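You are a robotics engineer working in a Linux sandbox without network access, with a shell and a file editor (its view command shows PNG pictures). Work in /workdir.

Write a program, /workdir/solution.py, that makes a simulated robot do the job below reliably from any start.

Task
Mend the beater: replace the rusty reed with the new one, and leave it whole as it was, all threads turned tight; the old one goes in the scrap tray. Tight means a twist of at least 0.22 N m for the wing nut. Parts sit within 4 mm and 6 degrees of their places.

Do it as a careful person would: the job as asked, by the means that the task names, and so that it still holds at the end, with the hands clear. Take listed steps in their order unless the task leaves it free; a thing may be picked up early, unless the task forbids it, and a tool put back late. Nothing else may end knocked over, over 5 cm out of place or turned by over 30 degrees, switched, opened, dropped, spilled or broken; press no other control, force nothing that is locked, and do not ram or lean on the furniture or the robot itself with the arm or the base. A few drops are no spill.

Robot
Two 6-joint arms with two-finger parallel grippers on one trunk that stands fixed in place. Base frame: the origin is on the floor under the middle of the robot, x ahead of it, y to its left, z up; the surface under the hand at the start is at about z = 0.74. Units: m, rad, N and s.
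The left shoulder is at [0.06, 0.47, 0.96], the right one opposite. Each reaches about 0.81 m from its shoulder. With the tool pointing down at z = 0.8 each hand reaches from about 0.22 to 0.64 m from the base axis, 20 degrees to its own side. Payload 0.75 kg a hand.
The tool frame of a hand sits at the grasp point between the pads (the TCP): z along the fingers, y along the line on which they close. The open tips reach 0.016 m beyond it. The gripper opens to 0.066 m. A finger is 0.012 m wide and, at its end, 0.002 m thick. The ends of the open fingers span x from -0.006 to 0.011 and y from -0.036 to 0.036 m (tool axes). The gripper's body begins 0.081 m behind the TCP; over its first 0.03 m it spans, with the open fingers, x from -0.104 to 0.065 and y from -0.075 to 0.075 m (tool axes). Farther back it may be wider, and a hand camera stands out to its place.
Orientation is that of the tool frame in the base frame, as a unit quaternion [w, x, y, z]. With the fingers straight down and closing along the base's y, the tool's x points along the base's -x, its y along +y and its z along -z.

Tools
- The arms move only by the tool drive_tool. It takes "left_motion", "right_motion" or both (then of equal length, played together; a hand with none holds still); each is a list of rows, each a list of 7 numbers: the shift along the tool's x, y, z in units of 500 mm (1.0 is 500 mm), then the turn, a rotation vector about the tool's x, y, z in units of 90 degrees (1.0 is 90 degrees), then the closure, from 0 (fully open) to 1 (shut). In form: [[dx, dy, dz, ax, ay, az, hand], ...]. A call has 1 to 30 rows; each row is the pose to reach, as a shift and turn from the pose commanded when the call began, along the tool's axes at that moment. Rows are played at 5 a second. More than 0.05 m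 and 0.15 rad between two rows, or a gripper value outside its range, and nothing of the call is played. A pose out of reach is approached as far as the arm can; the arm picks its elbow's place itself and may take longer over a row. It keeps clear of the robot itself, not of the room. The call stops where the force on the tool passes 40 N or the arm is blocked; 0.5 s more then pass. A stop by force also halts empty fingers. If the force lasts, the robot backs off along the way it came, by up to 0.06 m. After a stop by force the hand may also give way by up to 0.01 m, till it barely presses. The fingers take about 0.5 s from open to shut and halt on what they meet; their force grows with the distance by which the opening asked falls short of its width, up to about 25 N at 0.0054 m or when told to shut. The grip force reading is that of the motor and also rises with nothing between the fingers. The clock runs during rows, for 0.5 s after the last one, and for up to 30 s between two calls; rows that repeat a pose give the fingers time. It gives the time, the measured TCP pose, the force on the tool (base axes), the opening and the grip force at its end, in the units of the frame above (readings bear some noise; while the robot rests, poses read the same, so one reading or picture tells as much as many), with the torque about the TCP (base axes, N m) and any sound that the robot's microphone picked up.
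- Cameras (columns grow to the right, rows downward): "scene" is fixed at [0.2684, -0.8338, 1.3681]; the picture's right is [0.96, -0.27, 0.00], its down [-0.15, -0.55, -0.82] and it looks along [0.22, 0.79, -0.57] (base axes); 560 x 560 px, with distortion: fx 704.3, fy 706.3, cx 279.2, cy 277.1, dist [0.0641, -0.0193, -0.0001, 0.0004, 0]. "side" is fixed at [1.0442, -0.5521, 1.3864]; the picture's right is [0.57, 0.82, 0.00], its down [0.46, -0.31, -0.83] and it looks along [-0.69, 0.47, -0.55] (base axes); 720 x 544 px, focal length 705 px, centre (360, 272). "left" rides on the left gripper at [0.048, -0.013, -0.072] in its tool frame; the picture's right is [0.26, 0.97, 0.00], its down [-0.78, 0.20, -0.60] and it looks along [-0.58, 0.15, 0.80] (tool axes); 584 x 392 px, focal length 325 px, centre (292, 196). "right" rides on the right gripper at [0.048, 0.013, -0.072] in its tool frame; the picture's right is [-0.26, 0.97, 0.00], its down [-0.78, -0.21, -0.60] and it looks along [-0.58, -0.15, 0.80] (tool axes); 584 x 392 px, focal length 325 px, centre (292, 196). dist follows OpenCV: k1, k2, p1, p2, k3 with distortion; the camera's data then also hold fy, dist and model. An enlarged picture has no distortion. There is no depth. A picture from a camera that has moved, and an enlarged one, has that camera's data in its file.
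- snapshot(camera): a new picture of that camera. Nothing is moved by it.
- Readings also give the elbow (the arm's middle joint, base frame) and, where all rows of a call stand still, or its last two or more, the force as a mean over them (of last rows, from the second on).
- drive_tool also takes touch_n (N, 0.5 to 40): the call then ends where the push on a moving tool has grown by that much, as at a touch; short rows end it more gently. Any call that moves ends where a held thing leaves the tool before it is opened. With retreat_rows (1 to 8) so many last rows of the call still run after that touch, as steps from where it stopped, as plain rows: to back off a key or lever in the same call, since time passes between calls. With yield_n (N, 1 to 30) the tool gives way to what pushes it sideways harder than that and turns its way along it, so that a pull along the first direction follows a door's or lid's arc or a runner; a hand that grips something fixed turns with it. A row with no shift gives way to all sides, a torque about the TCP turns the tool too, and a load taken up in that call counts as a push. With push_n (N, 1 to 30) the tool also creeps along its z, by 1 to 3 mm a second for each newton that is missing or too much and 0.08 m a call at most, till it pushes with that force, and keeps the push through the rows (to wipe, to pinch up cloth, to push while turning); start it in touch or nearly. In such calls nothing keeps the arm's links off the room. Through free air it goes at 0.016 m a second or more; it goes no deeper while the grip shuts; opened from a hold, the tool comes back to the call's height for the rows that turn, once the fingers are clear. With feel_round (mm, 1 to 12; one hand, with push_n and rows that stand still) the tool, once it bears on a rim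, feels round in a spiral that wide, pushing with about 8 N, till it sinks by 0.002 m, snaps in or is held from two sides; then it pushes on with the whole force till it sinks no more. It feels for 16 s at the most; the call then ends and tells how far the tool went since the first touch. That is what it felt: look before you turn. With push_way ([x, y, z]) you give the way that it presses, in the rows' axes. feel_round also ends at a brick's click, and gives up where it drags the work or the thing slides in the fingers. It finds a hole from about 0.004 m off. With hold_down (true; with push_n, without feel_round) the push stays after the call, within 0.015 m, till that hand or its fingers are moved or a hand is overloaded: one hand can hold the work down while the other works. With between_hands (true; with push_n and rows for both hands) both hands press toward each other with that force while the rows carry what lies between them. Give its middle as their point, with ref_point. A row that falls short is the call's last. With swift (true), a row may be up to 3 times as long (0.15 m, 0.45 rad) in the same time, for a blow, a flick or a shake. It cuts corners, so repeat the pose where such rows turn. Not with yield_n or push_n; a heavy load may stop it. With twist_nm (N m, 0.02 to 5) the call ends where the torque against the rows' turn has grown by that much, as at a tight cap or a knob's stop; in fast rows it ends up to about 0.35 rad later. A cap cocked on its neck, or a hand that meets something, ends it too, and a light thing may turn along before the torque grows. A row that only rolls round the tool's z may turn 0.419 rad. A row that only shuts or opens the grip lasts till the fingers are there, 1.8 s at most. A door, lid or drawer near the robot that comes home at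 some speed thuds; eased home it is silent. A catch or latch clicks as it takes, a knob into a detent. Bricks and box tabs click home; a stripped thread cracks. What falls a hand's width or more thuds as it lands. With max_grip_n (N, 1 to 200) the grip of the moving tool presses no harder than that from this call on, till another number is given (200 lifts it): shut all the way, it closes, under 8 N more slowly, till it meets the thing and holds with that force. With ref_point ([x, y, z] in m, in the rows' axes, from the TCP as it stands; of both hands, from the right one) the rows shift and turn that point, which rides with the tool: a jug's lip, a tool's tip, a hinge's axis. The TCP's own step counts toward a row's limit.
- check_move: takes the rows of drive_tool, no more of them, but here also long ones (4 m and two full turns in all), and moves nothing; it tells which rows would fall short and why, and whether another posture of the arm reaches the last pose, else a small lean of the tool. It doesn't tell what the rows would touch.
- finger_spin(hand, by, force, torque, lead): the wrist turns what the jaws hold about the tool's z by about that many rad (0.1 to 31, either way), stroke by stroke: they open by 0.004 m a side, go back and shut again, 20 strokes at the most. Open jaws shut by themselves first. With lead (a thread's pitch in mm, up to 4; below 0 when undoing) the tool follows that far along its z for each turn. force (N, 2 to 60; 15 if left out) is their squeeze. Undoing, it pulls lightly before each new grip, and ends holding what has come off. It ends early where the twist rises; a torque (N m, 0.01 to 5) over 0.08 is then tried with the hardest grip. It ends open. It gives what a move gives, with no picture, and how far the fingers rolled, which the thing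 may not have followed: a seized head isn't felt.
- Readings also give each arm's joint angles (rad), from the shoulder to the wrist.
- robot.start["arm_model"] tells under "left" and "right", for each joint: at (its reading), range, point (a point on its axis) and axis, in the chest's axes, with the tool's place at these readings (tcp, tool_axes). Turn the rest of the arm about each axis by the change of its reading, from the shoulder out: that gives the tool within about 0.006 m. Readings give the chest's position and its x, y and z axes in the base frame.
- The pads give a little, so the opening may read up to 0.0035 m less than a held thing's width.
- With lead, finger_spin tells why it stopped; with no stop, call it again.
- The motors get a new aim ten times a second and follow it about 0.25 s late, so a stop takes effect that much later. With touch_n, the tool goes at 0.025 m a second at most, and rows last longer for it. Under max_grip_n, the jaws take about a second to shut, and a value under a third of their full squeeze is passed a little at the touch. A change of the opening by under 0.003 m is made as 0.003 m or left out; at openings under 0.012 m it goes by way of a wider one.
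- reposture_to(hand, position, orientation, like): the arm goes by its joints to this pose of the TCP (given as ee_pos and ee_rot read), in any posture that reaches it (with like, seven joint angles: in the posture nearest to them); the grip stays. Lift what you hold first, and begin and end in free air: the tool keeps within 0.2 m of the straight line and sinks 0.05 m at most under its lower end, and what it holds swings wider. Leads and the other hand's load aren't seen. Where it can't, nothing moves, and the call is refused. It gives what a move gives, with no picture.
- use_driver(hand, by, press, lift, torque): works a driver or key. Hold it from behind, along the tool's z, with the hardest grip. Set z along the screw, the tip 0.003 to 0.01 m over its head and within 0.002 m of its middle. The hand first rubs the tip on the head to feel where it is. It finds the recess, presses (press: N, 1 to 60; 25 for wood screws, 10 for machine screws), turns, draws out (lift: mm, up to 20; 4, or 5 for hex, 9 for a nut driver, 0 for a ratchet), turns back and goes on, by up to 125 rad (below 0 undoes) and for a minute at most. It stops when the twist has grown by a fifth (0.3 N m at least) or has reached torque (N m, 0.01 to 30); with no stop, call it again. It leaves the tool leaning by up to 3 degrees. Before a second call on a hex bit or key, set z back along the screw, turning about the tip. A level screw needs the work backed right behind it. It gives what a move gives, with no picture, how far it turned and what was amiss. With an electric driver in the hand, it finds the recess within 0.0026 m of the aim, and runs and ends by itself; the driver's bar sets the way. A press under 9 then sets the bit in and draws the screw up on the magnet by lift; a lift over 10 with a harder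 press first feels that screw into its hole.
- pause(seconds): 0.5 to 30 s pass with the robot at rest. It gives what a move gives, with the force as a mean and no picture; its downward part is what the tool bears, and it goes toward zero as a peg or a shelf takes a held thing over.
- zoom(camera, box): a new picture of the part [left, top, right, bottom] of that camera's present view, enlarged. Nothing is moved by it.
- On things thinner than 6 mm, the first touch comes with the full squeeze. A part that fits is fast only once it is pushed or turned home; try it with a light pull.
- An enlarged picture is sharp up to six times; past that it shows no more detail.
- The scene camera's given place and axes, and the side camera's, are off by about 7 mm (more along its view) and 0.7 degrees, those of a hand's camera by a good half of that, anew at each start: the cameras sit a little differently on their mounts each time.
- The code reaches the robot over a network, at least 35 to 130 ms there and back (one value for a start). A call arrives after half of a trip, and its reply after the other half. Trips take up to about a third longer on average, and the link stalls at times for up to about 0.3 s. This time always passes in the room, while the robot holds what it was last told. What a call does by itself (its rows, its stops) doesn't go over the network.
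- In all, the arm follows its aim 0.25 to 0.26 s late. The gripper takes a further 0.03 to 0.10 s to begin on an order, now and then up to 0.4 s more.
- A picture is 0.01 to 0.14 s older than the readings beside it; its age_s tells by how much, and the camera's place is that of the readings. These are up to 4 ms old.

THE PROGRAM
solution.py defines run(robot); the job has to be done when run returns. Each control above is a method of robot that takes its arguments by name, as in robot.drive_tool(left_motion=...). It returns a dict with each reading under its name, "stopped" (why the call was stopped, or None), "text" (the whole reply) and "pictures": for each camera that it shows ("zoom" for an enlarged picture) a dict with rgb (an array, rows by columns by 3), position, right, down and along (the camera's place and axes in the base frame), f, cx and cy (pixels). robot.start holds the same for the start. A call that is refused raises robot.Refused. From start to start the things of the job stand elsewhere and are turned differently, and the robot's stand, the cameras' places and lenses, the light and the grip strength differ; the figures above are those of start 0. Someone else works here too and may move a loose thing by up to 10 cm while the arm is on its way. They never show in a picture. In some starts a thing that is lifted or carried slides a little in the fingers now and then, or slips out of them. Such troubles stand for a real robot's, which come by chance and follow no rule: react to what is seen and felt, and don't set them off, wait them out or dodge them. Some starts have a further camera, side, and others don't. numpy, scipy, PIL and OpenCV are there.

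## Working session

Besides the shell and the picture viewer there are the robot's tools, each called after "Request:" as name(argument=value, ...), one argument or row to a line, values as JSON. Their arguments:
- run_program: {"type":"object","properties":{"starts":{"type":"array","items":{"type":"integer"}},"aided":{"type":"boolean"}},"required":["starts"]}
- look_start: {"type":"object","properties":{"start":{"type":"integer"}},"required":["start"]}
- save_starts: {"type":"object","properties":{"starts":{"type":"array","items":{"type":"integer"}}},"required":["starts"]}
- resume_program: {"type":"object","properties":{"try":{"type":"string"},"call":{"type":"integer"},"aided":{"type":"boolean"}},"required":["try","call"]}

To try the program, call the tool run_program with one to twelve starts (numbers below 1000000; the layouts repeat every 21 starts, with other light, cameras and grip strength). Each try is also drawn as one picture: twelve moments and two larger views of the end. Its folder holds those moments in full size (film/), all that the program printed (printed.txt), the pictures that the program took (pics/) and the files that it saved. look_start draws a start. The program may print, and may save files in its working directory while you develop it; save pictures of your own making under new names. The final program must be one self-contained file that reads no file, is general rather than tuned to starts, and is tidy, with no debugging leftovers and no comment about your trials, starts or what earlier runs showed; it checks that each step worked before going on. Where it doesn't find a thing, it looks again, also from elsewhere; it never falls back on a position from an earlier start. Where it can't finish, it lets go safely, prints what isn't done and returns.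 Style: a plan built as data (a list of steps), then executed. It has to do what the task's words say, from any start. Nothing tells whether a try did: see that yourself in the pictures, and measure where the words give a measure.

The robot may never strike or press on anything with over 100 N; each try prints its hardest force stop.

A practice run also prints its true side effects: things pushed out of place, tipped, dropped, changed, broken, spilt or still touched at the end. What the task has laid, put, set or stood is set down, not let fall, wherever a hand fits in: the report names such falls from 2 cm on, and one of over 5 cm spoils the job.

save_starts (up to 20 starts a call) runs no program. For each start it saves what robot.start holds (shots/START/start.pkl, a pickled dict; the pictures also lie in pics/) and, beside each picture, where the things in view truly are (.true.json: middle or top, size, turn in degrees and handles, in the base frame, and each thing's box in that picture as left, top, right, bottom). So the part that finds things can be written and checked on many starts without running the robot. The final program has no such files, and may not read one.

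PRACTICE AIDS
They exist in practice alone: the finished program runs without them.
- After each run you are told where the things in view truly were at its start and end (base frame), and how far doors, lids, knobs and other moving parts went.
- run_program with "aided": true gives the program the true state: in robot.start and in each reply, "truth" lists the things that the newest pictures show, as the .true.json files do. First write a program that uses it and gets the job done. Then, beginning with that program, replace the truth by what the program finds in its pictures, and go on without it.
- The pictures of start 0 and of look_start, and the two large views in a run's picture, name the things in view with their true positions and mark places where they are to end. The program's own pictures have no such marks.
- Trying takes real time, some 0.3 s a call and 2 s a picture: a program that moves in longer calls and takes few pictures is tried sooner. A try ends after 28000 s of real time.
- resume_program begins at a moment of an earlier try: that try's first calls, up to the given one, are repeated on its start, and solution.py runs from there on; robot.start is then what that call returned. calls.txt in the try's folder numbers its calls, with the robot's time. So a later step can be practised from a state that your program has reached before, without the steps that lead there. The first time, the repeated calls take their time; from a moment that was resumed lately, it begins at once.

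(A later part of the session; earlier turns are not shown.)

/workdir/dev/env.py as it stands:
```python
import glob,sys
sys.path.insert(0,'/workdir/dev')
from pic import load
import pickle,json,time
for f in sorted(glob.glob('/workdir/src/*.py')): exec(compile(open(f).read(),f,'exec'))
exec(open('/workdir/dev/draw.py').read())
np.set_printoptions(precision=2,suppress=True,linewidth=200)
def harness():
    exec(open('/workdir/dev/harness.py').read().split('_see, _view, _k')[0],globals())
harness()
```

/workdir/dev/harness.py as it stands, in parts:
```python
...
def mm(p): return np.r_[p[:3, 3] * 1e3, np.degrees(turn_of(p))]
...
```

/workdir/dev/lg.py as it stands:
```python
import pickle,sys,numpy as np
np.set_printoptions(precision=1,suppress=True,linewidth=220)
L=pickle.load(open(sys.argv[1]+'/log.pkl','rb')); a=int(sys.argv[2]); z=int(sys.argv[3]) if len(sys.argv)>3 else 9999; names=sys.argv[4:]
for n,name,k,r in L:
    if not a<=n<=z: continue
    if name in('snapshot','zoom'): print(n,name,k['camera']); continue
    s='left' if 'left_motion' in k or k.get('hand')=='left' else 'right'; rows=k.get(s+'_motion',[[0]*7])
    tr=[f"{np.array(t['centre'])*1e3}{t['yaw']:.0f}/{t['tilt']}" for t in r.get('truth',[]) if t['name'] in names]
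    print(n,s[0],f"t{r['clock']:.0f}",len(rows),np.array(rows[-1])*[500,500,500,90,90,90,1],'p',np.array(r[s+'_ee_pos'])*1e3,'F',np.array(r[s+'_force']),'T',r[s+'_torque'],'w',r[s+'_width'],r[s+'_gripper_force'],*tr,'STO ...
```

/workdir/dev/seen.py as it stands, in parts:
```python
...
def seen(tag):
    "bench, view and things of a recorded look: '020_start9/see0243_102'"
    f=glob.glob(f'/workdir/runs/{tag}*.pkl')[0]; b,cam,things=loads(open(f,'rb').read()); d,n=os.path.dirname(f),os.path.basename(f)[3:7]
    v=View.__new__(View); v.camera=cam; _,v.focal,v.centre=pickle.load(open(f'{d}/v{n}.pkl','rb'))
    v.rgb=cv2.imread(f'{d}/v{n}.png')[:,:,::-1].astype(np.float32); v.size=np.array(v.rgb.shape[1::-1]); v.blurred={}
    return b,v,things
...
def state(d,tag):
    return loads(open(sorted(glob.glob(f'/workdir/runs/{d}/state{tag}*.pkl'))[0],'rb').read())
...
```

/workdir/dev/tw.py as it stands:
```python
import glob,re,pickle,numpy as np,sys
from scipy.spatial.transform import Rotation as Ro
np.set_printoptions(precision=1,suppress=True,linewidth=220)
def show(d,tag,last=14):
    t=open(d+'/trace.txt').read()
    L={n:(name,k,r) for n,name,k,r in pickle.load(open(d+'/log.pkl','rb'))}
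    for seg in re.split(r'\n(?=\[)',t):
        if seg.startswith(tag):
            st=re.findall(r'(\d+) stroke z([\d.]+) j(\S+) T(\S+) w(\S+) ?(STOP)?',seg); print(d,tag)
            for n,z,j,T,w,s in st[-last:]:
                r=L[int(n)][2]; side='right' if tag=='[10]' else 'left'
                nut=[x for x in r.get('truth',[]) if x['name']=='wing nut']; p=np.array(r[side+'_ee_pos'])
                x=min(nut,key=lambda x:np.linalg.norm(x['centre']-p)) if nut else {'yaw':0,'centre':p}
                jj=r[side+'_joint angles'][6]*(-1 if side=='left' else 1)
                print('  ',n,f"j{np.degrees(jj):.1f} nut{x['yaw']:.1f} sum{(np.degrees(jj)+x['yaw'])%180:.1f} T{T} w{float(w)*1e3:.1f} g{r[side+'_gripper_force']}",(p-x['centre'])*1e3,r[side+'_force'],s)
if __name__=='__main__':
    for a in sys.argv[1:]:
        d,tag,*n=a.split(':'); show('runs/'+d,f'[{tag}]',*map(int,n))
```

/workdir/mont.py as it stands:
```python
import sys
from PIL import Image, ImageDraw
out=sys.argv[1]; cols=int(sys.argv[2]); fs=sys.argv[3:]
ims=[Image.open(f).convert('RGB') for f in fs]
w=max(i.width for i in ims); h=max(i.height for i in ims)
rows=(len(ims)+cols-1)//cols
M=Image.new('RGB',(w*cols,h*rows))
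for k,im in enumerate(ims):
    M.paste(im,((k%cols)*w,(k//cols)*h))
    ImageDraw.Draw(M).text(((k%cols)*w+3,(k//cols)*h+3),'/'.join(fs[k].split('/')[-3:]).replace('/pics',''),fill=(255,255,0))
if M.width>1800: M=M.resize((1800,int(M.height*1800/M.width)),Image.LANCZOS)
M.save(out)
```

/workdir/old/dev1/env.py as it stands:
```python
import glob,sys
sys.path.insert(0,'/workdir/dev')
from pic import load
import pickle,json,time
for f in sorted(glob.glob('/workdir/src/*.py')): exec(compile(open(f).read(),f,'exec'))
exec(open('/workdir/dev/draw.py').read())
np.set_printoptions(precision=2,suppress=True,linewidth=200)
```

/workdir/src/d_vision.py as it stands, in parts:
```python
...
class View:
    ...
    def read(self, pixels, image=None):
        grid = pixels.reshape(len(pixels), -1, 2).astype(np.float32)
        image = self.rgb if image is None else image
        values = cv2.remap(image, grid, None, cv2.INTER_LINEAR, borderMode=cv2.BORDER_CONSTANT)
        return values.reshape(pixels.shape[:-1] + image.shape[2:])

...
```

View /tmp/m1.png

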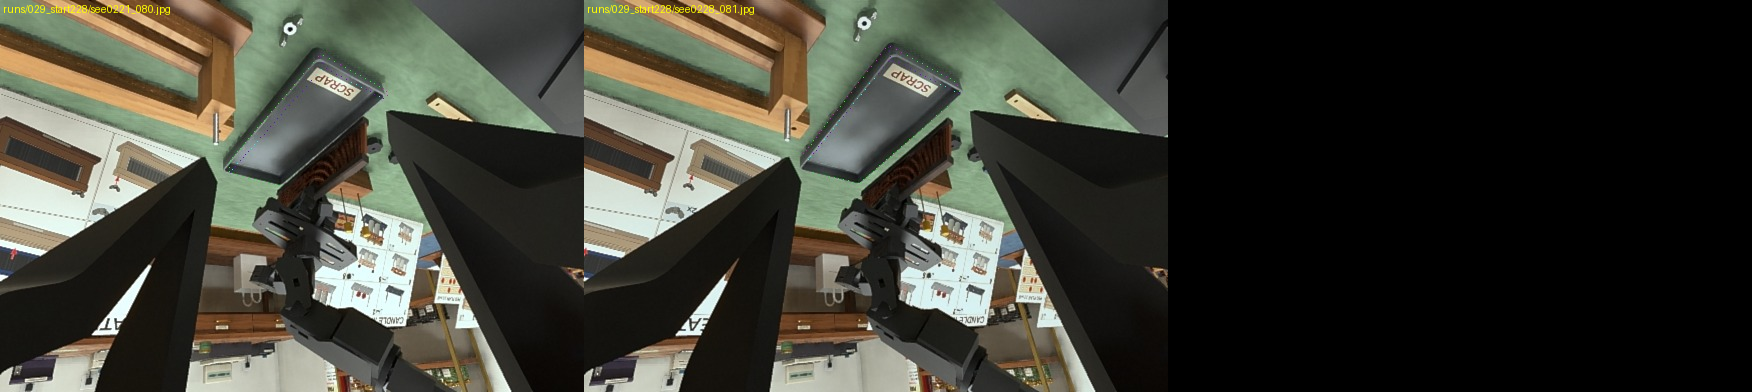

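```bash
cd /workdir; export OMP_NUM_THREADS=1 OPENBLAS_NUM_THREADS=1; python dev/lg.py runs/029_start228 196 238 'scrap tray' 'rusty reed'| cut -c1-220; cat > /tmp/t.py <<'EOF'
exec(open('/workdir/dev/seen.py').read())
for t in ('see0207_078','see0214_079','see0221_080','see0228_081'):
    b,v,th=seen('029_start228/'+t); print(t,mm(b.tray.pose),mm(b.old_reed.pose),mm(b.old_reed.value), mm(b.frame.pose))
b=state('029_start228','8'); print(mm(b.tray.pose))
b=state('029_start228','7'); print(mm(b.tray.pose))
EOF
python /tmp/t.py; ls runs/029_start228/film; python mont.py /tmp/m1.png 3 runs/029_start228/v0205.png runs/029_start228/see0207_078.jpg runs/029_start228/see0214_079.jpg  runs/029_start228/v0212.png runs/029_start228/v0219.png runs/029_start228/v0226.png
```

```text
196 snapshot left
197 l t516 6 [ 1.4 -3.3 25.9  0.1 -0.1  0.1  0.4] p [348.7 -10.3 839.5] F [ 1.2 -1.4  2.4] T [0.23, 0.1, -0.04] w 0.0398 0.1 [348. -10. 815.]-93/0 [428. 286. 752.]-89/0  
198 snapshot left
199 l t518 2 [ 1.  -1.8 -0.   0.5  0.3  0.2  0.4] p [346.   -8.5 835.8] F [ 2.2 -2.2  2.5] T [0.17, 0.15, -0.01] w 0.0398 0.1 [348. -10. 815.]-93/0 [428. 286. 752.]-89/0  
200 l t518 2 [-4.5  4.6 -7.2 -0.9 -0.5  0.3  0.4] p [348.5 -10.5 840. ] F [-5.4  8.8 -0.7] T [-0.2, -0.05, 0.02] w 0.0398 0.1 [348. -10. 815.]-93/0 [428. 286. 752.]-89/0  
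201 l t520 4 [0. 0. 0. 0. 0. 0. 1.] p [349.4 -10.6 840.4] F [-5.1  8.3  0.7] T [-0.19, -0.03, 0.02] w 0.0073 24.0 [349. -11. 815.]-93/2 [428. 286. 752.]-89/0  
202 l t526 26 [ -14.8  -44.6 -115.8   -0.8   -0.7   -0.4    1. ] p [304.7  -9.3 945.1] F [  7.1 -14.   -1.6] T [0.1, 0.12, 0.0] w 0.0073 24.0 [304.  -9. 920.]-93/2 [428. 286. 752.]-89/0  
203 snapshot left
204 l t536 26 [349.5  98.6  68.5 -26.5  18.6 -89.8   1. ] p [431.8 315.3 847.7] F [ 0.7 -1.4  2.5] T [0.08, 0.18, 0.11] w 0.0073 24.1 [433. 323. 824.]1/18 [428. 286. 752.]-89/0  
205 snapshot left
206 r t540 19 [-352.3  347.9  162.3    0.5  -19.     0.1    0.2] p [233.9 113.8 976.5] F [ -3.6 -13.8  -2.6] T [-0.13, 0.12, -0.02] w 0.0529 0.0 [432. 324. 823.]1/18 [428. 286. 752.]-89/0  
207 snapshot right
208 r t548 20 [ 280.6 -348.6 -262.8   -0.9   19.1   -0.5    0.2] p [ 294.7 -383.2 1103. ] F [4.5 2.1 3.7] T [-0.03, -0.2, -0.06] w 0.0529 0.1 [432. 324. 822.]1/18 [428. 286. 752.]-89/0  
209 l t549 2 [ -5.7   3.1 -15.7   0.9  -1.1  -0.4   1. ] p [431.3 315.3 851. ] F [ 0.  -0.4 -6.6] T [-0.13, -0.19, -0.1] w 0.0073 24.0 [432. 323. 827.]1/18 [428. 286. 752.]-89/0  
210 r t550 3 [0.  0.  0.  0.  0.  0.  0.2] p [ 293.4 -383.7 1102.8] F [3.1 1.7 1.8] T [0.06, -0.19, 0.0] w 0.056 0.1 [432. 323. 827.]1/18 [428. 286. 752.]-89/0  
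211 l t551 2 [-1.4 14.4 25.6 -1.3  1.4  0.6  1. ] p [441.2 335.3 844. ] F [-1.3 -1.   2. ] T [0.11, 0.14, 0.13] w 0.0073 24.0 [442. 343. 820.]2/18 [428. 286. 752.]-89/0  
212 snapshot left
213 r t556 18 [-305.3  359.6   87.1    0.9  -19.2    0.7    0.2] p [ 184.6   77.6 1043.5] F [-0.2 -3.   0. ] T [-0.17, 0.12, -0.04] w 0.056 0.1 [441. 344. 819.]2/18 [428. 286. 752.]-89/0  
214 snapshot right
215 r t563 18 [ 255.9 -364.3 -177.3   -1.    19.4   -0.7    0.2] p [ 293.1 -384.2 1104.5] F [5.6 2.3 3.3] T [-0.05, -0.21, -0.04] w 0.056 0.2 [441. 344. 819.]2/18 [428. 286. 752.]-89/0  
216 l t564 3 [ -6.4   4.  -19.3   1.   -1.3  -0.8   1. ] p [440.6 335.2 851.7] F [ 1.1  0.  -6.3] T [-0.16, -0.19, -0.13] w 0.0073 23.8 [441. 343. 828.]2/18 [428. 286. 752.]-89/0  
217 r t565 3 [0.  0.  0.  0.  0.  0.  0.2] p [ 292.8 -384.3 1104.2] F [4.9 2.5 3.8] T [-0.02, -0.17, -0.01] w 0.056 0.1 [441. 343. 828.]2/18 [428. 286. 752.]-89/0  
218 l t566 2 [  2.  -18.9  11.7  -0.5   1.2   0.3   1. ] p [442.1 319.7 844.3] F [-6.2  4.1  0. ] T [-0.06, -0.09, -0.09] w 0.0073 24.2 [443. 328. 820.]2/18 [428. 286. 752.]-89/0  
219 snapshot left
220 r t570 17 [-296.3  351.    88.1    0.9  -19.2    0.6    0.2] p [ 184.5   65.6 1041.4] F [ -1.3 -11.8  -3.9] T [-0.08, 0.1, 0.0] w 0.056 0.0 [443. 327. 821.]2/18 [428. 286. 752.]-89/0  
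221 snapshot right
222 r t577 17 [ 248.1 -355.8 -174.3   -0.7   18.9   -0.4    0.2] p [ 294.8 -384.  1104.8] F [5.2 2.9 4. ] T [-0.01, -0.23, -0.06] w 0.056 0.1 [444. 327. 821.]2/18 [428. 286. 752.]-89/0  
223 l t578 3 [ -5.3   4.5 -16.7   0.7  -1.2  -0.3   1. ] p [443.4 318.1 851.3] F [ 0.6 -2.3 -6.4] T [-0.1, -0.22, -0.1] w 0.0073 24.3 [444. 326. 827.]2/18 [428. 286. 752.]-89/0  
224 r t579 3 [0.  0.  0.  0.  0.  0.  0.2] p [ 294.5 -384.1 1104.5] F [4.1 1.9 3. ] T [-0.01, -0.18, -0.03] w 0.056 0.1 [444. 326. 828.]2/18 [428. 286. 752.]-89/0  
225 l t580 2 [ 4.3 13.6 14.2 -0.6  0.   0.5  1. ] p [443.7 334.4 845.4] F [ 8.  -4.5 -3.9] T [0.11, 0.19, 0.17] w 0.0073 24.3 [444. 342. 821.]1/18 [428. 286. 752.]-89/0  
226 snapshot left
227 r t584 18 [-303.9  359.2   89.3    0.6  -18.9    0.4    0.2] p [ 184.9   77.3 1041.4] F [-2.1 -5.6 -1.5] T [-0.15, 0.09, 0.0] w 0.056 0.0 [444. 342. 822.]1/18 [428. 286. 752.]-89/0  
228 snapshot right
229 r t592 18 [ 257.  -362.  -178.9   -0.8   19.1   -0.4    0.2] p [ 293.9 -383.7 1104.8] F [5.4 2.2 3.3] T [-0.02, -0.24, -0.03] w 0.056 0.1 [444. 342. 822.]1/18 [428. 286. 752.]-89/0  
230 l t594 6 [  2.6 -25.8  34.1  -0.4   0.7  -0.    1. ] p [445.2 327.3 812.5] F [-6.   4.2  1.9] T [0.18, 0.21, 0.1] w 0.007 24.6 [445. 338. 790.]2/24 [428. 283. 752.]-88/0  
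231 l t595 4 [ 1.3 -6.1  6.   0.3 -0.1 -0.1  1. ] p [445.5 322.8 805. ] F [-5.7  5.9  1.7] T [0.23, 0.11, -0.04] w 0.007 23.6 [446. 334. 783.]2/24 [428. 277. 752.]-88/0  
232 l t598 6 [0. 0. 0. 0. 0. 0. 0.] p [445.4 318.5 805. ] F [-3.8  1.8  1.8] T [0.16, 0.12, 0.0] w 0.0661 0.0 [445. 359. 760.]2/70 [428. 276. 752.]-88/0  
233 l t602 17 [  0.4 -48.   11.    0.1   0.1   0.    0. ] p [445.4 278.3 780.6] F [-5.8  3.   5.3] T [0.19, 0.2, 0.13] w 0.0661 0.0 [445. 360. 766.]2/85 [428. 276. 752.]-88/0  
234 l t604 7 [ -2.6  -1.6 -74.7   1.3  -0.9  -0.3   0. ] p [437.4 253.8 836.6] F [ 0.7 -0.1 -5.3] T [-0.12, -0.23, -0.13] w 0.0661 0.1 [445. 359. 760.]2/70 [428. 276. 752.]-88/0  
235 l t608 14 [ 116.4  202.1 -221.4   23.6  -10.    48.6    0. ] p [ 297.2  378.7 1103.2] F [ 3.4 -2.1  2.7] T [-0.01, -0.24, 0.06] w 0.0661 0.1 [445. 359. 760.]2/70 [428. 276. 752.]-88/0  
236 r t612 18 [-149.9   39.5  227.9  -16.7   -0.2 -131.7    0.2] p [ 367.2 -222.9  897.1] F [-4.5 -4.3  0.6] T [-0.05, 0.18, -0.04] w 0.056 0.0 [445. 359. 760.]2/70 [428. 276. 752.]-88/0  
237 snapshot right
238 r t616 5 [ 1.1 -1.5 56.3 -0.  -0.7 -0.5  0.4] p [ 366.8 -218.1  845.1] F [0.6 1.6 2.6] T [-0.09, 0.18, -0.05] w 0.04 0.0 [445. 359. 760.]2/70 [428. 276. 752.]-88/0  
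see0207_078 [431.53 291.86 738.07   0.     0.    91.45] [429.5  339.64 785.82  15.73 -15.44  90.6 ] [  10.21   -1.92   65.28 -123.66 -123.24    7.23] [350.27  -5.56 738.07   0.     0.    -2.2 ]
see0214_079 [440.59 310.6  738.06   0.     0.    91.9 ] [438.94 359.86 782.22  16.12 -15.5   90.98] [  10.21   -1.92   65.28 -123.65 -123.24    7.24] [350.49  -5.52 738.06   0.     0.    -2.17]
see0221_080 [442.65 297.82 738.06   0.     0.    92.08] [440.71 343.48 783.26  15.94 -15.43  91.07] [  10.21   -1.92   65.28 -123.65 -123.24    7.24] [350.64  -5.56 738.06   0.     0.    -2.14]
see0228_081 [442.64 310.29 738.07   0.     0.    91.81] [441.61 358.58 784.67  15.79 -15.49  90.97] [  10.21   -1.92   65.28 -123.65 -123.24    7.24] [350.72  -5.59 738.07   0.     0.    -2.13]
[444.67 300.74 738.07   0.     0.    92.08]
[431.58 291.86 737.99   0.     0.    91.44]
00_0s.png
01_51s.png
02_91s.png
03_160s.png
04_224s.png
05_317s.png
06_400s.png
07_565s.png
08_777s.png
09_963s.png
10_1128s.png
11_1285s.png
```

View /tmp/m1.png

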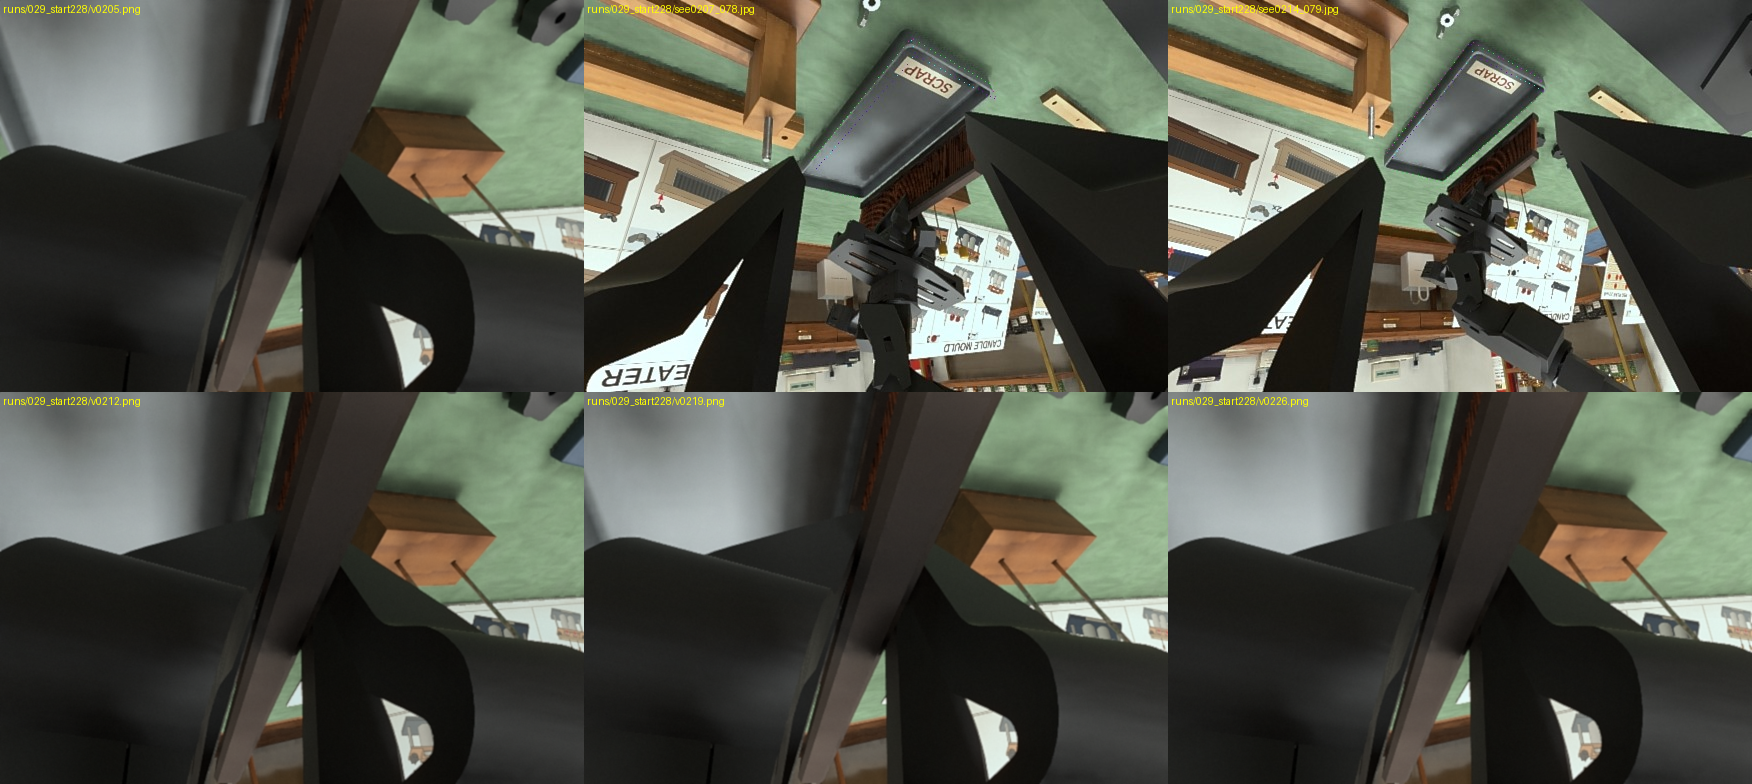

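```bash
cd /workdir; export OMP_NUM_THREADS=1 OPENBLAS_NUM_THREADS=1; python dev/tw.py 029_start220:10:62 | head -30| cut -c1-150;  python dev/tw.py 029_start222:11:32 | cut -c1-150; python dev/lg.py runs/029_start225 376 400 'wing nut' 'reed cap' | cut -c1-230; grep -E "see03(7|8|9)" runs/029_start225/sees.txt
```

```text
runs/029_start220 [10]
   324 j113.8 nut-160.0 sum133.8 T0.02 w37.2 g32.2 [4.  2.3 3.2] [-1.2, -0.9, 1.6] 
   328 j113.5 nut21.0 sum134.5 T0.03 w38.8 g32.7 [3.4 2.7 5.4] [4.3, 4.4, -0.6] 
   330 j113.2 nut-159.0 sum134.2 T0.06 w38.9 g26.6 [3.4 3.5 7.4] [3.5, 3.5, 0.2] 
   332 j113.2 nut22.0 sum135.2 T0.01 w38.9 g25.9 [3.6 3.5 7.5] [1.7, 2.5, 1.0] 
   339 j110.5 nut-158.0 sum132.5 T0.12 w38.8 g32.6 [3.8 2.1 7.9] [3.0, 2.7, 0.6] 
   341 j110.6 nut22.0 sum132.6 T-0.02 w38.9 g27.3 [3.4 3.4 8.3] [3.3, 2.9, -0.2] 
   343 j110.5 nut-157.0 sum133.5 T0.07 w38.9 g26.1 [2.9 3.5 9.3] [3.3, 2.6, 0.8] 
   347 j109.8 nut23.0 sum132.8 T-0.00 w38.8 g32.7 [3.5 2.5 5.6] [1.4, 0.3, 3.4] 
   349 j110.1 nut-156.0 sum134.1 T0.04 w37.1 g31.9 [3.5 3.1 3.2] [1.9, 2.2, -0.5] 
   351 j110.1 nut24.0 sum134.1 T0.03 w37.0 g31.9 [3.6 3.  2.5] [-0.5, 0.9, 0.3] 
   358 j109.8 nut-156.0 sum133.8 T0.00 w37.2 g31.3 [3.3 2.6 2.9] [1.8, 1.5, 1.1] 
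   360 j98.8 nut35.0 sum133.8 T-0.17 w37.1 g32.3 [2.7 3.  3.2] [-0.4, 0.8, -1.0] STOP
   361 j99.4 nut35.0 sum134.4 T0.24 w37.1 g32.6 [2.7 3.  3.3] [-0.3, -0.1, 0.1] 
   362 j102.7 nut31.0 sum133.7 T0.18 w37.1 g32.1 [2.7 3.1 3.3] [-0.8, -0.8, -2.2] 
   363 j106.3 nut28.0 sum134.3 T0.25 w37.1 g32.9 [2.6 3.2 3.3] [-1.6, -1.4, -1.8] 
   364 j109.8 nut25.0 sum134.8 T0.22 w37.1 g32.0 [3.5 3.3 3.3] [-1.3, -1.6, -0.5] 
   365 j113.1 nut21.0 sum134.1 T0.23 w37.1 g32.5 [3.5 3.3 3.3] [-1.7, -1.8, -1.2] 
   366 j116.5 nut18.0 sum134.5 T0.22 w37.1 g32.5 [3.5 3.4 3.3] [-1.6, -1.5, -2.3] 
   367 j116.7 nut18.0 sum134.7 T-0.11 w37.1 g32.5 [3.5 3.3 3.3] [0.0, 1.0, 1.8] 
   372 j-61.5 nut15.0 sum133.5 T0.08 w38.8 g32.9 [3.3 2.3 7.3] [6.1, 6.3, 0.4] 
   373 j-57.8 nut12.0 sum134.2 T0.03 w38.8 g32.5 [3.3 2.3 7.3] [5.7, 7.5, 0.1] 
   374 j-54.6 nut9.0 sum134.4 T0.10 w38.8 g32.6 [3.3 2.3 7.3] [6.0, 6.5, -0.6] 
   375 j-50.7 nut5.0 sum134.3 T-0.01 w38.8 g32.6 [3.2 2.3 7.3] [4.9, 6.5, -1.3] 
   376 j-47.7 nut2.0 sum134.3 T0.14 w38.8 g32.7 [3.2 2.3 7.3] [6.1, 7.2, 0.0] 
   377 j-44.7 nut-1.0 sum134.3 T0.10 w38.8 g32.5 [3.2 2.3 7.3] [6.2, 6.8, -0.8] 
   378 j-45.3 nut-1.0 sum133.7 T-0.06 w38.8 g33.1 [3.  2.4 7.4] [3.5, 4.7, 0.8] 
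   385 j-42.0 nut-4.0 sum134.0 T0.11 w38.9 g26.6 [3.4 2.8 7.8] [1.8, 2.8, 0.7] 
   386 j-37.9 nut-8.0 sum134.1 T-0.00 w38.9 g27.0 [4.1 2.7 7.8] [5.8, 6.2, 0.8] 
   387 j-34.6 nut-11.0 sum134.4 T0.02 w38.9 g26.7 [4.  2.7 7.8] [4.7, 6.8, -0.1] 
runs/029_start222 [11]
   512 j113.6 nut115.0 sum48.6 T0.05 w38.9 g29.2 [2.9 6.1 6.8] [6.1, -5.8, 0.9] 
   517 j112.9 nut-64.0 sum48.9 T0.03 w37.2 g27.5 [2.4 6.2 4.2] [4.1, -6.1, 0.3] 
   519 j113.3 nut117.0 sum50.3 T0.04 w37.2 g28.0 [2.4 6.6 4.2] [3.8, -4.0, 0.9] 
   521 j113.2 nut-61.0 sum52.2 T0.03 w37.2 g28.1 [3.2 6.  4.5] [2.4, -3.9, 0.3] 
   525 j110.0 nut120.0 sum50.0 T0.03 w38.9 g28.6 [2.6 6.1 6.1] [4.3, -5.3, 0.2] 
   527 j110.2 nut-59.0 sum51.2 T0.01 w38.9 g23.2 [2.5 6.  7.3] [2.7, -2.6, 0.3] 
   529 j110.2 nut122.0 sum52.2 T0.07 w38.9 g22.9 [2.9 6.9 7.8] [-1.4, 0.4, -0.2] 
   534 j106.9 nut-57.0 sum49.9 T0.06 w38.9 g22.8 [2.2 5.5 9.1] [2.8, -3.8, -0.8] 
   536 j106.9 nut124.0 sum50.9 T0.04 w38.9 g28.8 [2.9 6.8 8.9] [0.3, -0.5, 0.0] 
   538 j107.0 nut-55.0 sum52.0 T0.01 w38.9 g24.2 [2.5 6.5 9.9] [2.5, -1.5, 0.2] 
   542 j104.6 nut126.0 sum50.6 T0.05 w38.9 g23.1 [3.6 6.5 7.1] [3.5, -4.2, 0.0] 
   544 j104.4 nut-54.0 sum50.4 T0.08 w38.9 g28.5 [3.4 6.5 8.2] [4.7, -4.6, 0.4] 
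   546 j-17.5 nut-111.0 sum51.5 T-0.20 w38.9 g23.5 [3.4 6.6 8.3] [-0.8, 0.1, -0.6] STOP
   547 j-16.9 nut-111.0 sum52.1 T0.19 w38.9 g23.2 [3.4 6.6 8.3] [0.3, 0.1, -0.2] 
   548 j-14.0 nut-114.0 sum52.0 T0.31 w38.9 g23.7 [3.4 6.6 8.3] [-5.5, 4.5, -0.1] 
   549 j-10.7 nut-117.0 sum52.3 T0.30 w38.9 g23.4 [3.4 6.5 8.3] [-4.2, 1.8, 0.0] 
   550 j-7.8 nut-120.0 sum52.2 T0.35 w38.9 g23.0 [3.4 6.6 8.3] [-1.1, 1.3, 0.1] 
   551 j-7.7 nut-120.0 sum52.3 T0.05 w38.9 g23.1 [3.4 6.6 8.3] [-3.2, 2.0, 0.6] 
   557 j-8.7 nut-121.0 sum50.3 T0.33 w38.9 g23.5 [3.1 6.8 7.2] [4.1, -5.1, -0.4] 
   558 j-5.7 nut-123.0 sum51.3 T0.40 w38.9 g22.8 [3.1 6.8 7.3] [2.8, -3.0, -0.7] 
   559 j-2.2 nut-123.0 sum54.8 T0.39 w38.9 g23.5 [2.1 7.  7.3] [-0.1, 0.2, 0.1] 
   560 j-2.1 nut-123.0 sum54.9 T0.06 w38.9 g23.2 [2.2 6.9 7.3] [4.8, -5.5, -0.4] 
376 r t968 10 [   0.     0.     0.     0.    -0.  -180.     0.2] p [ 353.7 -122.7  897.2] F [-0.2 -0.6 -2.2] T [0.15, -0.08, -0.04] w 0.0529 0.1 [365.   1. 863.]-94/0 [304. 194. 750.]-1/0 [ 357. -127.  887.]27/0  
377 r t972 11 [  0.    0.    0.   -0.    0.  180.    0.5] p [ 352.2 -122.   897.1] F [2.9 4.6 0.4] T [-0.37, 0.36, 0.02] w 0.0389 26.4 [364.   1. 863.]-94/0 [304. 194. 750.]-1/0 [ 355. -128.  887.]-153/0  
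378 r t974 10 [   0.     0.     0.     0.    -0.  -180.     0.2] p [ 352.4 -122.4  897.3] F [-2.  -2.5 -2.2] T [0.21, -0.12, 0.01] w 0.0529 0.0 [364.   1. 863.]-94/0 [304. 194. 750.]-1/0 [ 355. -128.  887.]-153/0  
379 r t977 11 [  0.    0.    0.   -0.    0.  180.    0.5] p [ 352.7 -122.5  897.3] F [-1.1 -0.1  0.4] T [-0.01, -0.12, 0.06] w 0.0389 26.3 [364.   1. 863.]-94/0 [304. 194. 750.]-1/0 [ 355. -128.  886.]28/0  
380 r t980 10 [   0.     0.     0.     0.    -0.  -180.     0.2] p [ 353.1 -122.3  897.6] F [ 0.3  0.2 -2. ] T [0.12, 0.02, -0.04] w 0.0529 0.1 [364.   1. 863.]-94/0 [304. 194. 750.]-1/0 [ 355. -128.  886.]27/0  
381 snapshot right
382 r t988 2 [-1.   2.7  2.  -0.1 -0.2 -1.7  0.2] p [ 353.4 -121.8  898.5] F [3.6 4.4 0.3] T [-0.2, 0.08, 0.0] w 0.0529 0.0 [364.   1. 863.]-94/0 [304. 194. 750.]-1/0 [ 355. -128.  886.]27/0  
383 r t989 2 [-1.   1.6  2.6 -0.1 -0.4  0.8  0.2] p [ 350.3 -122.3  894.3] F [ 5.3  5.  -0.4] T [-0.21, 0.09, 0.06] w 0.0529 0.1 [364.   1. 863.]-94/0 [304. 194. 750.]-1/0 [ 355. -128.  886.]27/0  
384 r t990 2 [ 1.8 -2.3 -1.4  0.7  0.5 -0.3  0.2] p [ 352.7 -122.9  893.8] F [6.1 5.9 0. ] T [-0.09, 0.18, -0.01] w 0.0529 0.0 [364.   1. 863.]-94/0 [304. 194. 750.]-1/0 [ 355. -128.  886.]27/0  
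385 r t991 2 [-0.7 -0.1 -1.9  0.2 -0.1 -0.1  0.2] p [ 352.6 -123.   893.9] F [ 3.3  3.9 -3.4] T [0.1, -0.04, 0.0] w 0.0529 0.2 [364.   1. 863.]-94/0 [304. 194. 750.]-1/0 [ 355. -128.  886.]27/0  
386 r t995 11 [  0.   -0.   -0.    0.    0.  180.    0.5] p [ 349.9 -122.1  892.9] F [ 0.   1.3 -0.6] T [0.11, -0.17, 0.08] w 0.0373 29.3 [363.   0. 863.]-95/0 [304. 194. 750.]-1/0 [ 352. -128.  887.]-152/0  
387 r t998 10 [   0.    -0.     0.    -0.    -0.  -180.     0.2] p [ 350.8 -122.   893.5] F [ 3.6  5.8 -1.3] T [-0.11, 0.08, 0.01] w 0.0533 0.1 [363.   0. 863.]-95/0 [304. 194. 750.]-1/0 [ 352. -129.  886.]-152/0  
388 r t1006 29 [  0.   -0.   -0.    0.    0.  180.    0.5] p [ 348.4 -122.3  893.1] F [ 1.1  2.1 -0.5] T [-0.15, 0.11, 0.0] w 0.0372 29.3 [366.   2. 863.]-97/0 [304. 194. 750.]-1/0 [ 349. -127.  887.]71/0 STOP 
389 r t1008 3 [0.  0.  0.  0.  0.  3.4 0.5] p [ 348.4 -122.5  892.9] F [0.9 1.2 0.5] T [-0.01, 0.09, 0.14] w 0.0373 29.6 [366.   2. 863.]-97/0 [304. 194. 750.]-1/0 [ 349. -127.  887.]69/0  
390 r t1009 3 [ 0.   0.   0.  -0.   0.   3.4  0.5] p [ 347.8 -122.6  892.4] F [ 0.7  0.5 -0.7] T [-0.12, 0.14, 0.2] w 0.0372 29.5 [365.   1. 863.]-98/0 [304. 194. 750.]-1/0 [ 349. -127.  887.]67/0  
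391 r t1010 3 [0.  0.  0.  0.  0.  3.4 0.5] p [ 347.  -122.5  892. ] F [-3.3 -3.2  0.4] T [0.2, -0.05, 0.34] w 0.0372 29.1 [365.   2. 863.]-98/0 [304. 194. 750.]-1/0 [ 348. -127.  886.]64/0  
392 r t1011 3 [ 0.   0.   0.  -0.   0.   3.4  0.5] p [ 346.  -122.4  891.7] F [ 0.3  1.8 -0.7] T [-0.37, 0.19, 0.31] w 0.0373 29.6 [370.   1. 863.]-101/1 [304. 194. 750.]-1/0 [ 347. -127.  886.]60/1  
393 r t1012 3 [0.  0.  0.  0.  0.  3.4 0.5] p [ 345.4 -121.6  891.5] F [ 0.4  2.1 -0.3] T [-0.48, 0.17, 0.33] w 0.0373 29.3 [377.   0. 863.]-104/0 [304. 194. 750.]-1/0 [ 346. -126.  886.]57/1  
394 r t1013 1 [ 0.   0.   0.  -0.  -0.  -2.3  0.5] p [ 345.4 -121.6  891.5] F [-3.7 -0.7  0.1] T [-0.04, -0.18, 0.08] w 0.0373 29.4 [377.   0. 863.]-104/0 [304. 194. 750.]-1/0 [ 346. -126.  886.]57/0  
395 r t1016 10 [   0.     0.     0.    -0.    -0.  -180.     0.2] p [ 349.1 -123.3  892.8] F [0.7 2.1 0.8] T [-0.18, 0.11, 0.0] w 0.0533 0.1 [375.   0. 863.]-104/0 [304. 194. 750.]-1/0 [ 345. -126.  886.]58/0  
396 snapshot right
397 l t1024 3 [0.  0.  0.  0.  0.  0.  0.2] p [ 294.9  381.7 1102.9] F [-0.7  0.5 -0.1] T [0.02, 0.0, 0.02] w 0.0556 0.1 [375.   0. 863.]-104/0 [304. 194. 750.]-1/0 [ 345. -126.  886.]58/0  
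398 r t1025 3 [0.  0.  0.  0.  0.  0.  0.2] p [ 349.3 -123.5  892.8] F [2.8 1.6 0.6] T [-0.13, 0.11, 0.0] w 0.0563 0.1 [375.   0. 863.]-104/0 [304. 194. 750.]-1/0 [ 345. -126.  886.]58/0  
399 r t1027 7 [  2.5  -4.3 -67.3   0.9   0.5  -0.7   0.2] p [ 350.6 -124.2  951.2] F [ 1.2  1.1 -5.3] T [0.2, -0.08, -0.02] w 0.0563 0.1 [375.   0. 863.]-104/0 [304. 194. 750.]-1/0 [ 345. -126.  886.]58/0  
400 r t1028 2 [ -7.5  -0.3 -24.4  -1.   -1.   -0.9   0.2] p [ 345.1 -122.1  975.5] F [ 2.5  1.  -4.4] T [0.12, -0.17, -0.03] w 0.0563 0.0 [375.   0. 863.]-104/0 [304. 194. 750.]-1/0 [ 345. -126.  886.]58/0  
see0373_186 right beater+cap ok=True n=178 share=0.94 surprise=9.8 moved=[-1.81 -2.1  -1.26 -0.18  0.36 -0.5 ] prior=[1.28 1.27 0.81 0.15 0.15 0.36] 0.8s
see0373_187 right right nut ok=True n=85 share=0.95 surprise=1.9 moved=[-1.03 -0.44  0.24  0.07  0.   -1.51] prior=[1.01 1.02 0.36 0.16 0.16 4.01] 0.5s
see0381_188 right beater+cap ok=True n=167 share=0.95 surprise=7.3 moved=[-1.7  -0.62 -0.83 -0.13  0.31 -0.52] prior=[1.25 1.25 0.81 0.15 0.15 0.35] 0.8s
see0381_189 right right nut ok=True n=86 share=0.93 surprise=1.8 moved=[-1.08 -0.66  0.14  0.03  0.01 -1.37] prior=[1.01 1.02 0.35 0.15 0.16 4.01] 0.5s
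see0396_190 right beater+cap ok=True n=159 share=0.93 surprise=3.4 moved=[12.07 -1.01  0.65  0.05 -0.13 -9.89] prior=[22.03 22.03  0.8   0.15  0.15  7.01] 0.8s
see0396_191 right right nut ok=True n=70 share=0.99 surprise=9.0 moved=[-0.03 -1.4  -0.15  0.02  0.01 10.4 ] prior=[1.01 1.01 0.3  0.14 0.17 4.01] 0.6s
```

```bash
cd /workdir; export OMP_NUM_THREADS=1 OPENBLAS_NUM_THREADS=1; python dev/lg.py runs/029_start225 430 462 'wing nut' | cut -c1-230; grep -E "see04(3|4|5|6)" runs/029_start225/sees.txt; sed -n 125,145p runs/029_start225/trace.txt
```

```text
430 zoom right
431 snapshot left
432 l t1119 3 [  0.5   1.9 -10.    0.   -5.1   0.6   0.6] p [405.6 126.  926.8] F [ 9.1 -9.6 -0.2] T [0.08, 0.18, 0.01] w 0.0379 33.1 [406. 126. 921.]-105/2 [ 343. -126.  885.]-131/0  
433 l t1120 5 [ 3.6 -1.9 30.6 -0.3  1.5 -0.   0.6] p [404.9 124.5 909.8] F [ 1.  -0.5  3.5] T [0.22, 0.1, -0.05] w 0.0379 32.8 [405. 124. 903.]-104/2 [ 343. -126.  885.]-131/0  
434 zoom right
435 snapshot left
436 l t1131 9 [-1.4  1.2  3.  -0.2 -0.1  0.4  0.6] p [405.9 124.4 905.7] F [ 1.2 -1.9  3. ] T [0.17, 0.11, -0.02] w 0.0379 33.1 [406. 124. 900.]-105/2 [ 343. -126.  885.]-131/0  
437 zoom right
438 snapshot left
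439 l t1137 9 [ 0.1 -0.   2.1 -0.1  0.2 -0.4  0.6] p [405.6 124.9 904.9] F [ 2.3 -0.9  2.1] T [0.06, 0.19, -0.01] w 0.0379 32.8 [406. 125. 899.]-104/2 [ 343. -126.  885.]-131/0  
440 l t1139 9 [-0.4 -0.4  1.3 -0.4 -0.1  0.2  0.6] p [406.9 124.2 903.6] F [ 1.4 -0.9  2. ] T [0.13, 0.18, 0.01] w 0.0379 32.9 [407. 124. 897.]-104/2 [ 343. -126.  885.]-131/0  
441 l t1141 9 [ 0.6 -0.1 -0.1  0.1 -0.1  0.1  0.6] p [406.3 124.  904.3] F [ 1.2 -1.9  3.2] T [0.09, 0.14, 0.01] w 0.0379 33.3 [407. 124. 898.]-105/2 [ 343. -126.  885.]-131/0  
442 l t1143 5 [ 0.3 -0.2  7.6  0.   0.   0.   0.6] p [405.8 124.7 896.3] F [ 1.  -0.9  6. ] T [0.12, 0.18, 0.03] w 0.0371 31.3 [406. 125. 891.]-105/0 [ 343. -125.  885.]-131/0  
443 zoom right
444 snapshot left
445 l t1150 2 [ -0.9  -0.  -11.1   0.8  -1.6   0.5   0.6] p [405.7 124.7 896.1] F [ 7.8 -7.   1.8] T [0.12, 0.18, 0.08] w 0.037 30.7 [406. 125. 891.]-105/0 [ 343. -125.  885.]-131/0  
446 l t1152 4 [-0.4 -0.1  3.7 -0.5  0.3 -0.2  0.2] p [405.8 124.8 896.1] F [ 1.1  0.3 -0.5] T [-0.16, -0.08, 0.02] w 0.053 0.0 [406. 125. 891.]-105/0 [ 343. -125.  885.]-131/0  
447 l t1154 7 [ -3.6  -0.1 -68.    0.5  -0.8   0.4   0.2] p [404.6 125.3 954.6] F [ 0.9 -0.8 -4.7] T [-0.2, -0.11, 0.03] w 0.053 0.0 [406. 125. 891.]-105/0 [ 343. -125.  885.]-131/0  
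448 zoom right
449 snapshot left
450 l t1163 3 [0.  0.  0.  0.  0.  0.  0.2] p [404.8 124.4 957.4] F [-1.8  1.8 -0.4] T [-0.11, -0.16, -0.05] w 0.056 0.1 [406. 125. 891.]-105/0 [ 343. -125.  885.]-131/0  
451 r t1164 3 [0.  0.  0.  0.  0.  0.  0.2] p [273.1  95.5 971.3] F [-0.3 -2.9  0. ] T [-0.07, -0.06, -0.02] w 0.0558 0.2 [406. 125. 891.]-105/0 [ 343. -125.  885.]-131/0  
452 l t1167 14 [  97.9   72.8 -112.7   11.3  -23.7   37.     0.2] p [ 324.5  220.6 1071.1] F [ 6.1 -4.8  3.3] T [0.18, 0.13, 0.0] w 0.056 0.1 [406. 125. 891.]-105/0 [ 343. -125.  885.]-131/0  
453 zoom left
454 l t1177 9 [-11.8  65.9  13.4  14.    0.8  26.5   0.2] p [ 384.9  247.4 1065.4] F [-4.1  1.3 -2.5] T [0.09, 0.0, 0.0] w 0.056 0.1 [406. 125. 891.]-105/0 [ 343. -125.  885.]-131/0  
455 zoom left
456 r t1186 18 [ -11.3 -460.  -183.4  -13.1   33.6  -31.4    0.2] p [ 311.6 -377.3 1111.9] F [5.  2.7 3.1] T [-0.04, -0.21, -0.05] w 0.0558 0.0 [406. 125. 891.]-105/0 [ 343. -125.  885.]-131/0  
457 l t1190 15 [-69.4   8.3 137.  -16.2  22.6 -68.3   0.2] p [406.3 123.6 978.1] F [-7.9  8.7 -3. ] T [-0.17, -0.11, -0.02] w 0.056 0.2 [406. 125. 891.]-105/0 [ 343. -125.  885.]-131/0  
458 snapshot left
459 l t1194 6 [ 4.2  3.3 59.6 -0.2  0.4  0.5  0.2] p [405.9 124.  923.6] F [ 0.6 -1.2  4.1] T [0.15, 0.16, 0.0] w 0.053 0.1 [406. 125. 891.]-105/0 [ 343. -125.  885.]-131/0  
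460 snapshot left
461 l t1201 6 [ 1.1  1.  25.2 -0.3  0.5 -0.6  0.2] p [405.2 124.6 898. ] F [ 1.8 -0.5  3.8] T [0.13, 0.17, 0.01] w 0.053 0.0 [406. 125. 891.]-105/0 [ 343. -125.  885.]-131/0  
462 snapshot left
see0430_204 right beater+cap ok=True n=113 share=0.99 surprise=3.4 moved=[ 0.7   0.66  0.86  0.17 -0.13 -0.18] prior=[3.51 3.47 2.79 0.45 0.47 0.43] 0.8s
see0430_205 right left nut ok=True n=55 share=0.91 surprise=0.5 moved=[-1.06  0.47  0.07 -0.02 -0.14 -0.26] prior=[2.63 1.16 3.71 0.97 2.4  0.6 ] 0.6s
see0431_206 left  beater+cap ok=True n=64 share=0.98 surprise=0.4 moved=[-0.28  0.06 -0.16  0.04  0.03 -0.04] prior=[1.23 0.83 0.74 0.14 0.15 0.23] 0.1s
see0431_207 left  left nut ok=True n=73 share=1.00 surprise=4.4 moved=[ 0.04 -0.01 -0.24  0.95  3.86  0.8 ] prior=[0.97 0.3  1.3  0.75 2.11 0.77] 0.6s
see0434_208 right beater+cap ok=True n=117 share=0.99 surprise=1.0 moved=[ 0.03 -0.37 -0.18 -0.03 -0.03 -0.03] prior=[1.02 0.65 0.5  0.11 0.17 0.27] 0.8s
see0434_209 right left nut ok=True n=55 share=0.85 surprise=0.5 moved=[ 0.23 -0.02 -0.04 -0.16 -0.36  0.  ] prior=[0.79 0.6  0.75 0.53 0.6  0.5 ] 0.5s
see0435_210 left  beater+cap ok=True n=54 share=0.96 surprise=2.1 moved=[ 1.43  0.07  0.12 -0.04 -0.01 -0.06] prior=[1.28 1.11 0.47 0.1  0.13 0.46] 0.6s
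see0435_211 left  left nut ok=True n=70 share=0.99 surprise=0.1 moved=[ 0.    0.02 -0.1   0.02  0.09  0.06] prior=[0.27 0.2  0.37 0.35 0.44 0.43] 0.0s
see0437_212 right beater+cap ok=True n=111 share=0.99 surprise=1.6 moved=[-0.75 -0.04 -0.07 -0.02 -0.    0.05] prior=[1.1  0.66 0.4  0.09 0.15 0.38] 0.7s
see0437_213 right left nut ok=True n=57 share=0.86 surprise=1.1 moved=[ 0.02  0.22 -0.08 -0.24 -0.11  0.03] prior=[0.6  0.35 0.45 0.43 0.46 0.45] 0.0s
see0438_214 left  beater+cap ok=True n=53 share=0.97 surprise=4.2 moved=[ 0.65 -0.24  0.05 -0.04 -0.05 -0.01] prior=[0.75 0.37 0.37 0.08 0.12 0.27] 0.1s
see0438_215 left  left nut ok=True n=71 share=1.00 surprise=0.5 moved=[-0.1   0.02 -0.06  0.03  0.13  0.03] prior=[0.24 0.14 0.3  0.32 0.39 0.39] 0.0s
see0443_216 right beater+cap ok=True n=93 share=0.99 surprise=0.6 moved=[ 0.16  0.31  0.16  0.   -0.03 -0.01] prior=[0.93 0.64 0.41 0.09 0.14 0.31] 0.7s
see0443_217 right left nut ok=True n=53 share=0.88 surprise=1.5 moved=[2.21 0.41 0.74 0.85 0.8  2.42] prior=[ 4.55  1.59  7.04  3.91 11.25  3.53] 0.7s
see0444_218 left  beater+cap ok=True n=62 share=0.97 surprise=4.3 moved=[-0.29  1.1  -0.25  0.11  0.02 -0.09] prior=[0.81 0.58 0.48 0.09 0.12 0.26] 0.1s
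see0444_219 left  left nut ok=True n=73 share=0.98 surprise=10.7 moved=[-1.36 -0.33  0.16 -0.48 -0.63 -2.38] prior=[0.98 0.29 0.56 0.49 0.71 1.06] 0.0s
see0448_220 right beater+cap ok=True n=100 share=0.99 surprise=0.5 moved=[-0.12 -0.19 -0.04 -0.02  0.   -0.03] prior=[0.71 0.35 0.37 0.08 0.13 0.22] 0.1s
see0448_221 right left nut ok=True n=78 share=0.93 surprise=2.3 moved=[ 2.31  0.55 -1.13  0.81 -0.36  0.9 ] prior=[1.92 1.89 3.01 1.5  1.51 1.59] 0.6s
see0449_222 left  beater+cap ok=True n=56 share=0.98 surprise=3.3 moved=[-1.88  0.28 -0.5   0.08  0.11  0.09] prior=[1.37 1.27 0.68 0.13 0.14 0.22] 0.6s
see0453_223 left  beater+cap ok=True n=160 share=0.90 surprise=5.8 moved=[ 2.07 -2.44  2.64 -0.24 -0.26 -0.14] prior=[1.89 1.75 1.32 0.16 0.17 0.2 ] 0.8s
see0455_224 left  beater+cap ok=True n=264 share=0.93 surprise=9.7 moved=[ 1.01 -0.73  2.41 -0.26 -0.14 -0.21] prior=[1.55 1.46 1.18 0.16 0.16 0.17] 1.0s
see0455_225 left  left nut ok=True n=63 share=0.98 surprise=2.0 moved=[-0.19  0.37  0.24  0.14 -0.23  0.28] prior=[0.44 0.62 0.85 0.55 0.51 0.42] 0.0s
see0458_226 left  beater+cap ok=True n=59 share=1.00 surprise=1.8 moved=[-1.12 -0.9   0.19 -0.08  0.12  0.05] prior=[1.32 1.23 0.8  0.15 0.16 0.13] 0.1s
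see0458_227 left  left nut ok=True n=44 share=0.91 surprise=0.5 moved=[-0.09  0.64 -0.01 -0.01  0.09  0.05] prior=[1.03 1.03 0.58 0.36 0.36 0.23] 0.4s
see0460_228 left  beater+cap ok=True n=65 share=0.94 surprise=1.1 moved=[ 0.32 -0.71  0.33 -0.06 -0.02  0.04] prior=[0.89 0.88 0.71 0.13 0.14 0.12] 0.1s
see0460_229 left  left nut ok=True n=66 share=0.90 surprise=0.4 moved=[-0.03  0.53  0.1   0.08  0.09  0.01] prior=[1.02 1.02 0.45 0.34 0.31 0.2 ] 0.5s
see0462_230 left  beater+cap ok=True n=66 share=0.97 surprise=1.8 moved=[ 0.11 -0.62  0.11 -0.03  0.    0.02] prior=[0.6  0.58 0.53 0.1  0.12 0.11] 0.1s
see0462_231 left  left nut ok=True n=83 share=0.99 surprise=0.3 moved=[ 0.06  0.38 -0.13  0.05  0.    0.02] prior=[1.01 1.01 0.35 0.32 0.26 0.18] 0.5s
see0465_232 left  beater+cap ok=True n=73 share=0.97 surprise=0.5 moved=[-0.27 -0.49  0.14 -0.02  0.06  0.08] prior=[1.21 1.22 0.76 0.15 0.15 0.33] 0.6s
see0465_233 left  left nut ok=True n=85 share=0.98 surprise=0.1 moved=[-0.07  0.32  0.07  0.03 -0.02 -0.07] prior=[1.02 1.03 0.42 0.29 0.24 4.01] 0.5s
414 stroke z134.79 j1.60 T0.03 w0.0388 
[11] screw the left nut on tight call 417 t 1070
425 shut_on left left nut w0.038
427 see_load True w0.038 [ -0.44  -0.57  17.27   1.67 178.59   1.4 ]
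430 see_load True w0.0379 [  0.57  -0.57  17.19   1.3  178.44   1.43]
431 see_load True w0.0379 [   0.38   -0.58   17.6    -2.51 -177.51   -1.46]
434 see_load True w0.0379 [   0.35   -0.59   17.57   -2.53 -177.85   -1.56]
435 see_load True w0.0379 [   0.36   -0.59   17.55   -2.58 -177.79   -1.61]
437 see_load True w0.0379 [   0.41   -0.52   17.53   -2.62 -177.97   -1.94]
438 see_load True w0.0379 [   0.38   -0.66   17.46   -2.59 -177.84   -1.95]
438 align [ 0.04 -0.03 -0.91]
443 see_load True w0.0371 [  -1.58    0.15   16.77   -6.27 -176.73   -0.97]
444 see_load True w0.0371 [   0.29   -0.1    16.32   -2.57 -177.46   -1.39]
449 TROUBLE ('the left nut is not where it was',) <lambda>>screw_on>fit>confirm>miss
463 stroke z140.04 j1.99 T0.07 w0.0371 
468 stroke z139.57 j1.98 T0.05 w0.0388 
470 stroke z139.08 j1.98 T-0.01 w0.0389 
472 stroke z138.58 j1.98 T0.07 w0.0388 
478 stroke z138.10 j1.93 T0.06 w0.0389 
480 stroke z137.61 j1.93 T0.08 w0.0389 
482 stroke z137.11 j1.93 T0.04 w0.039 
```

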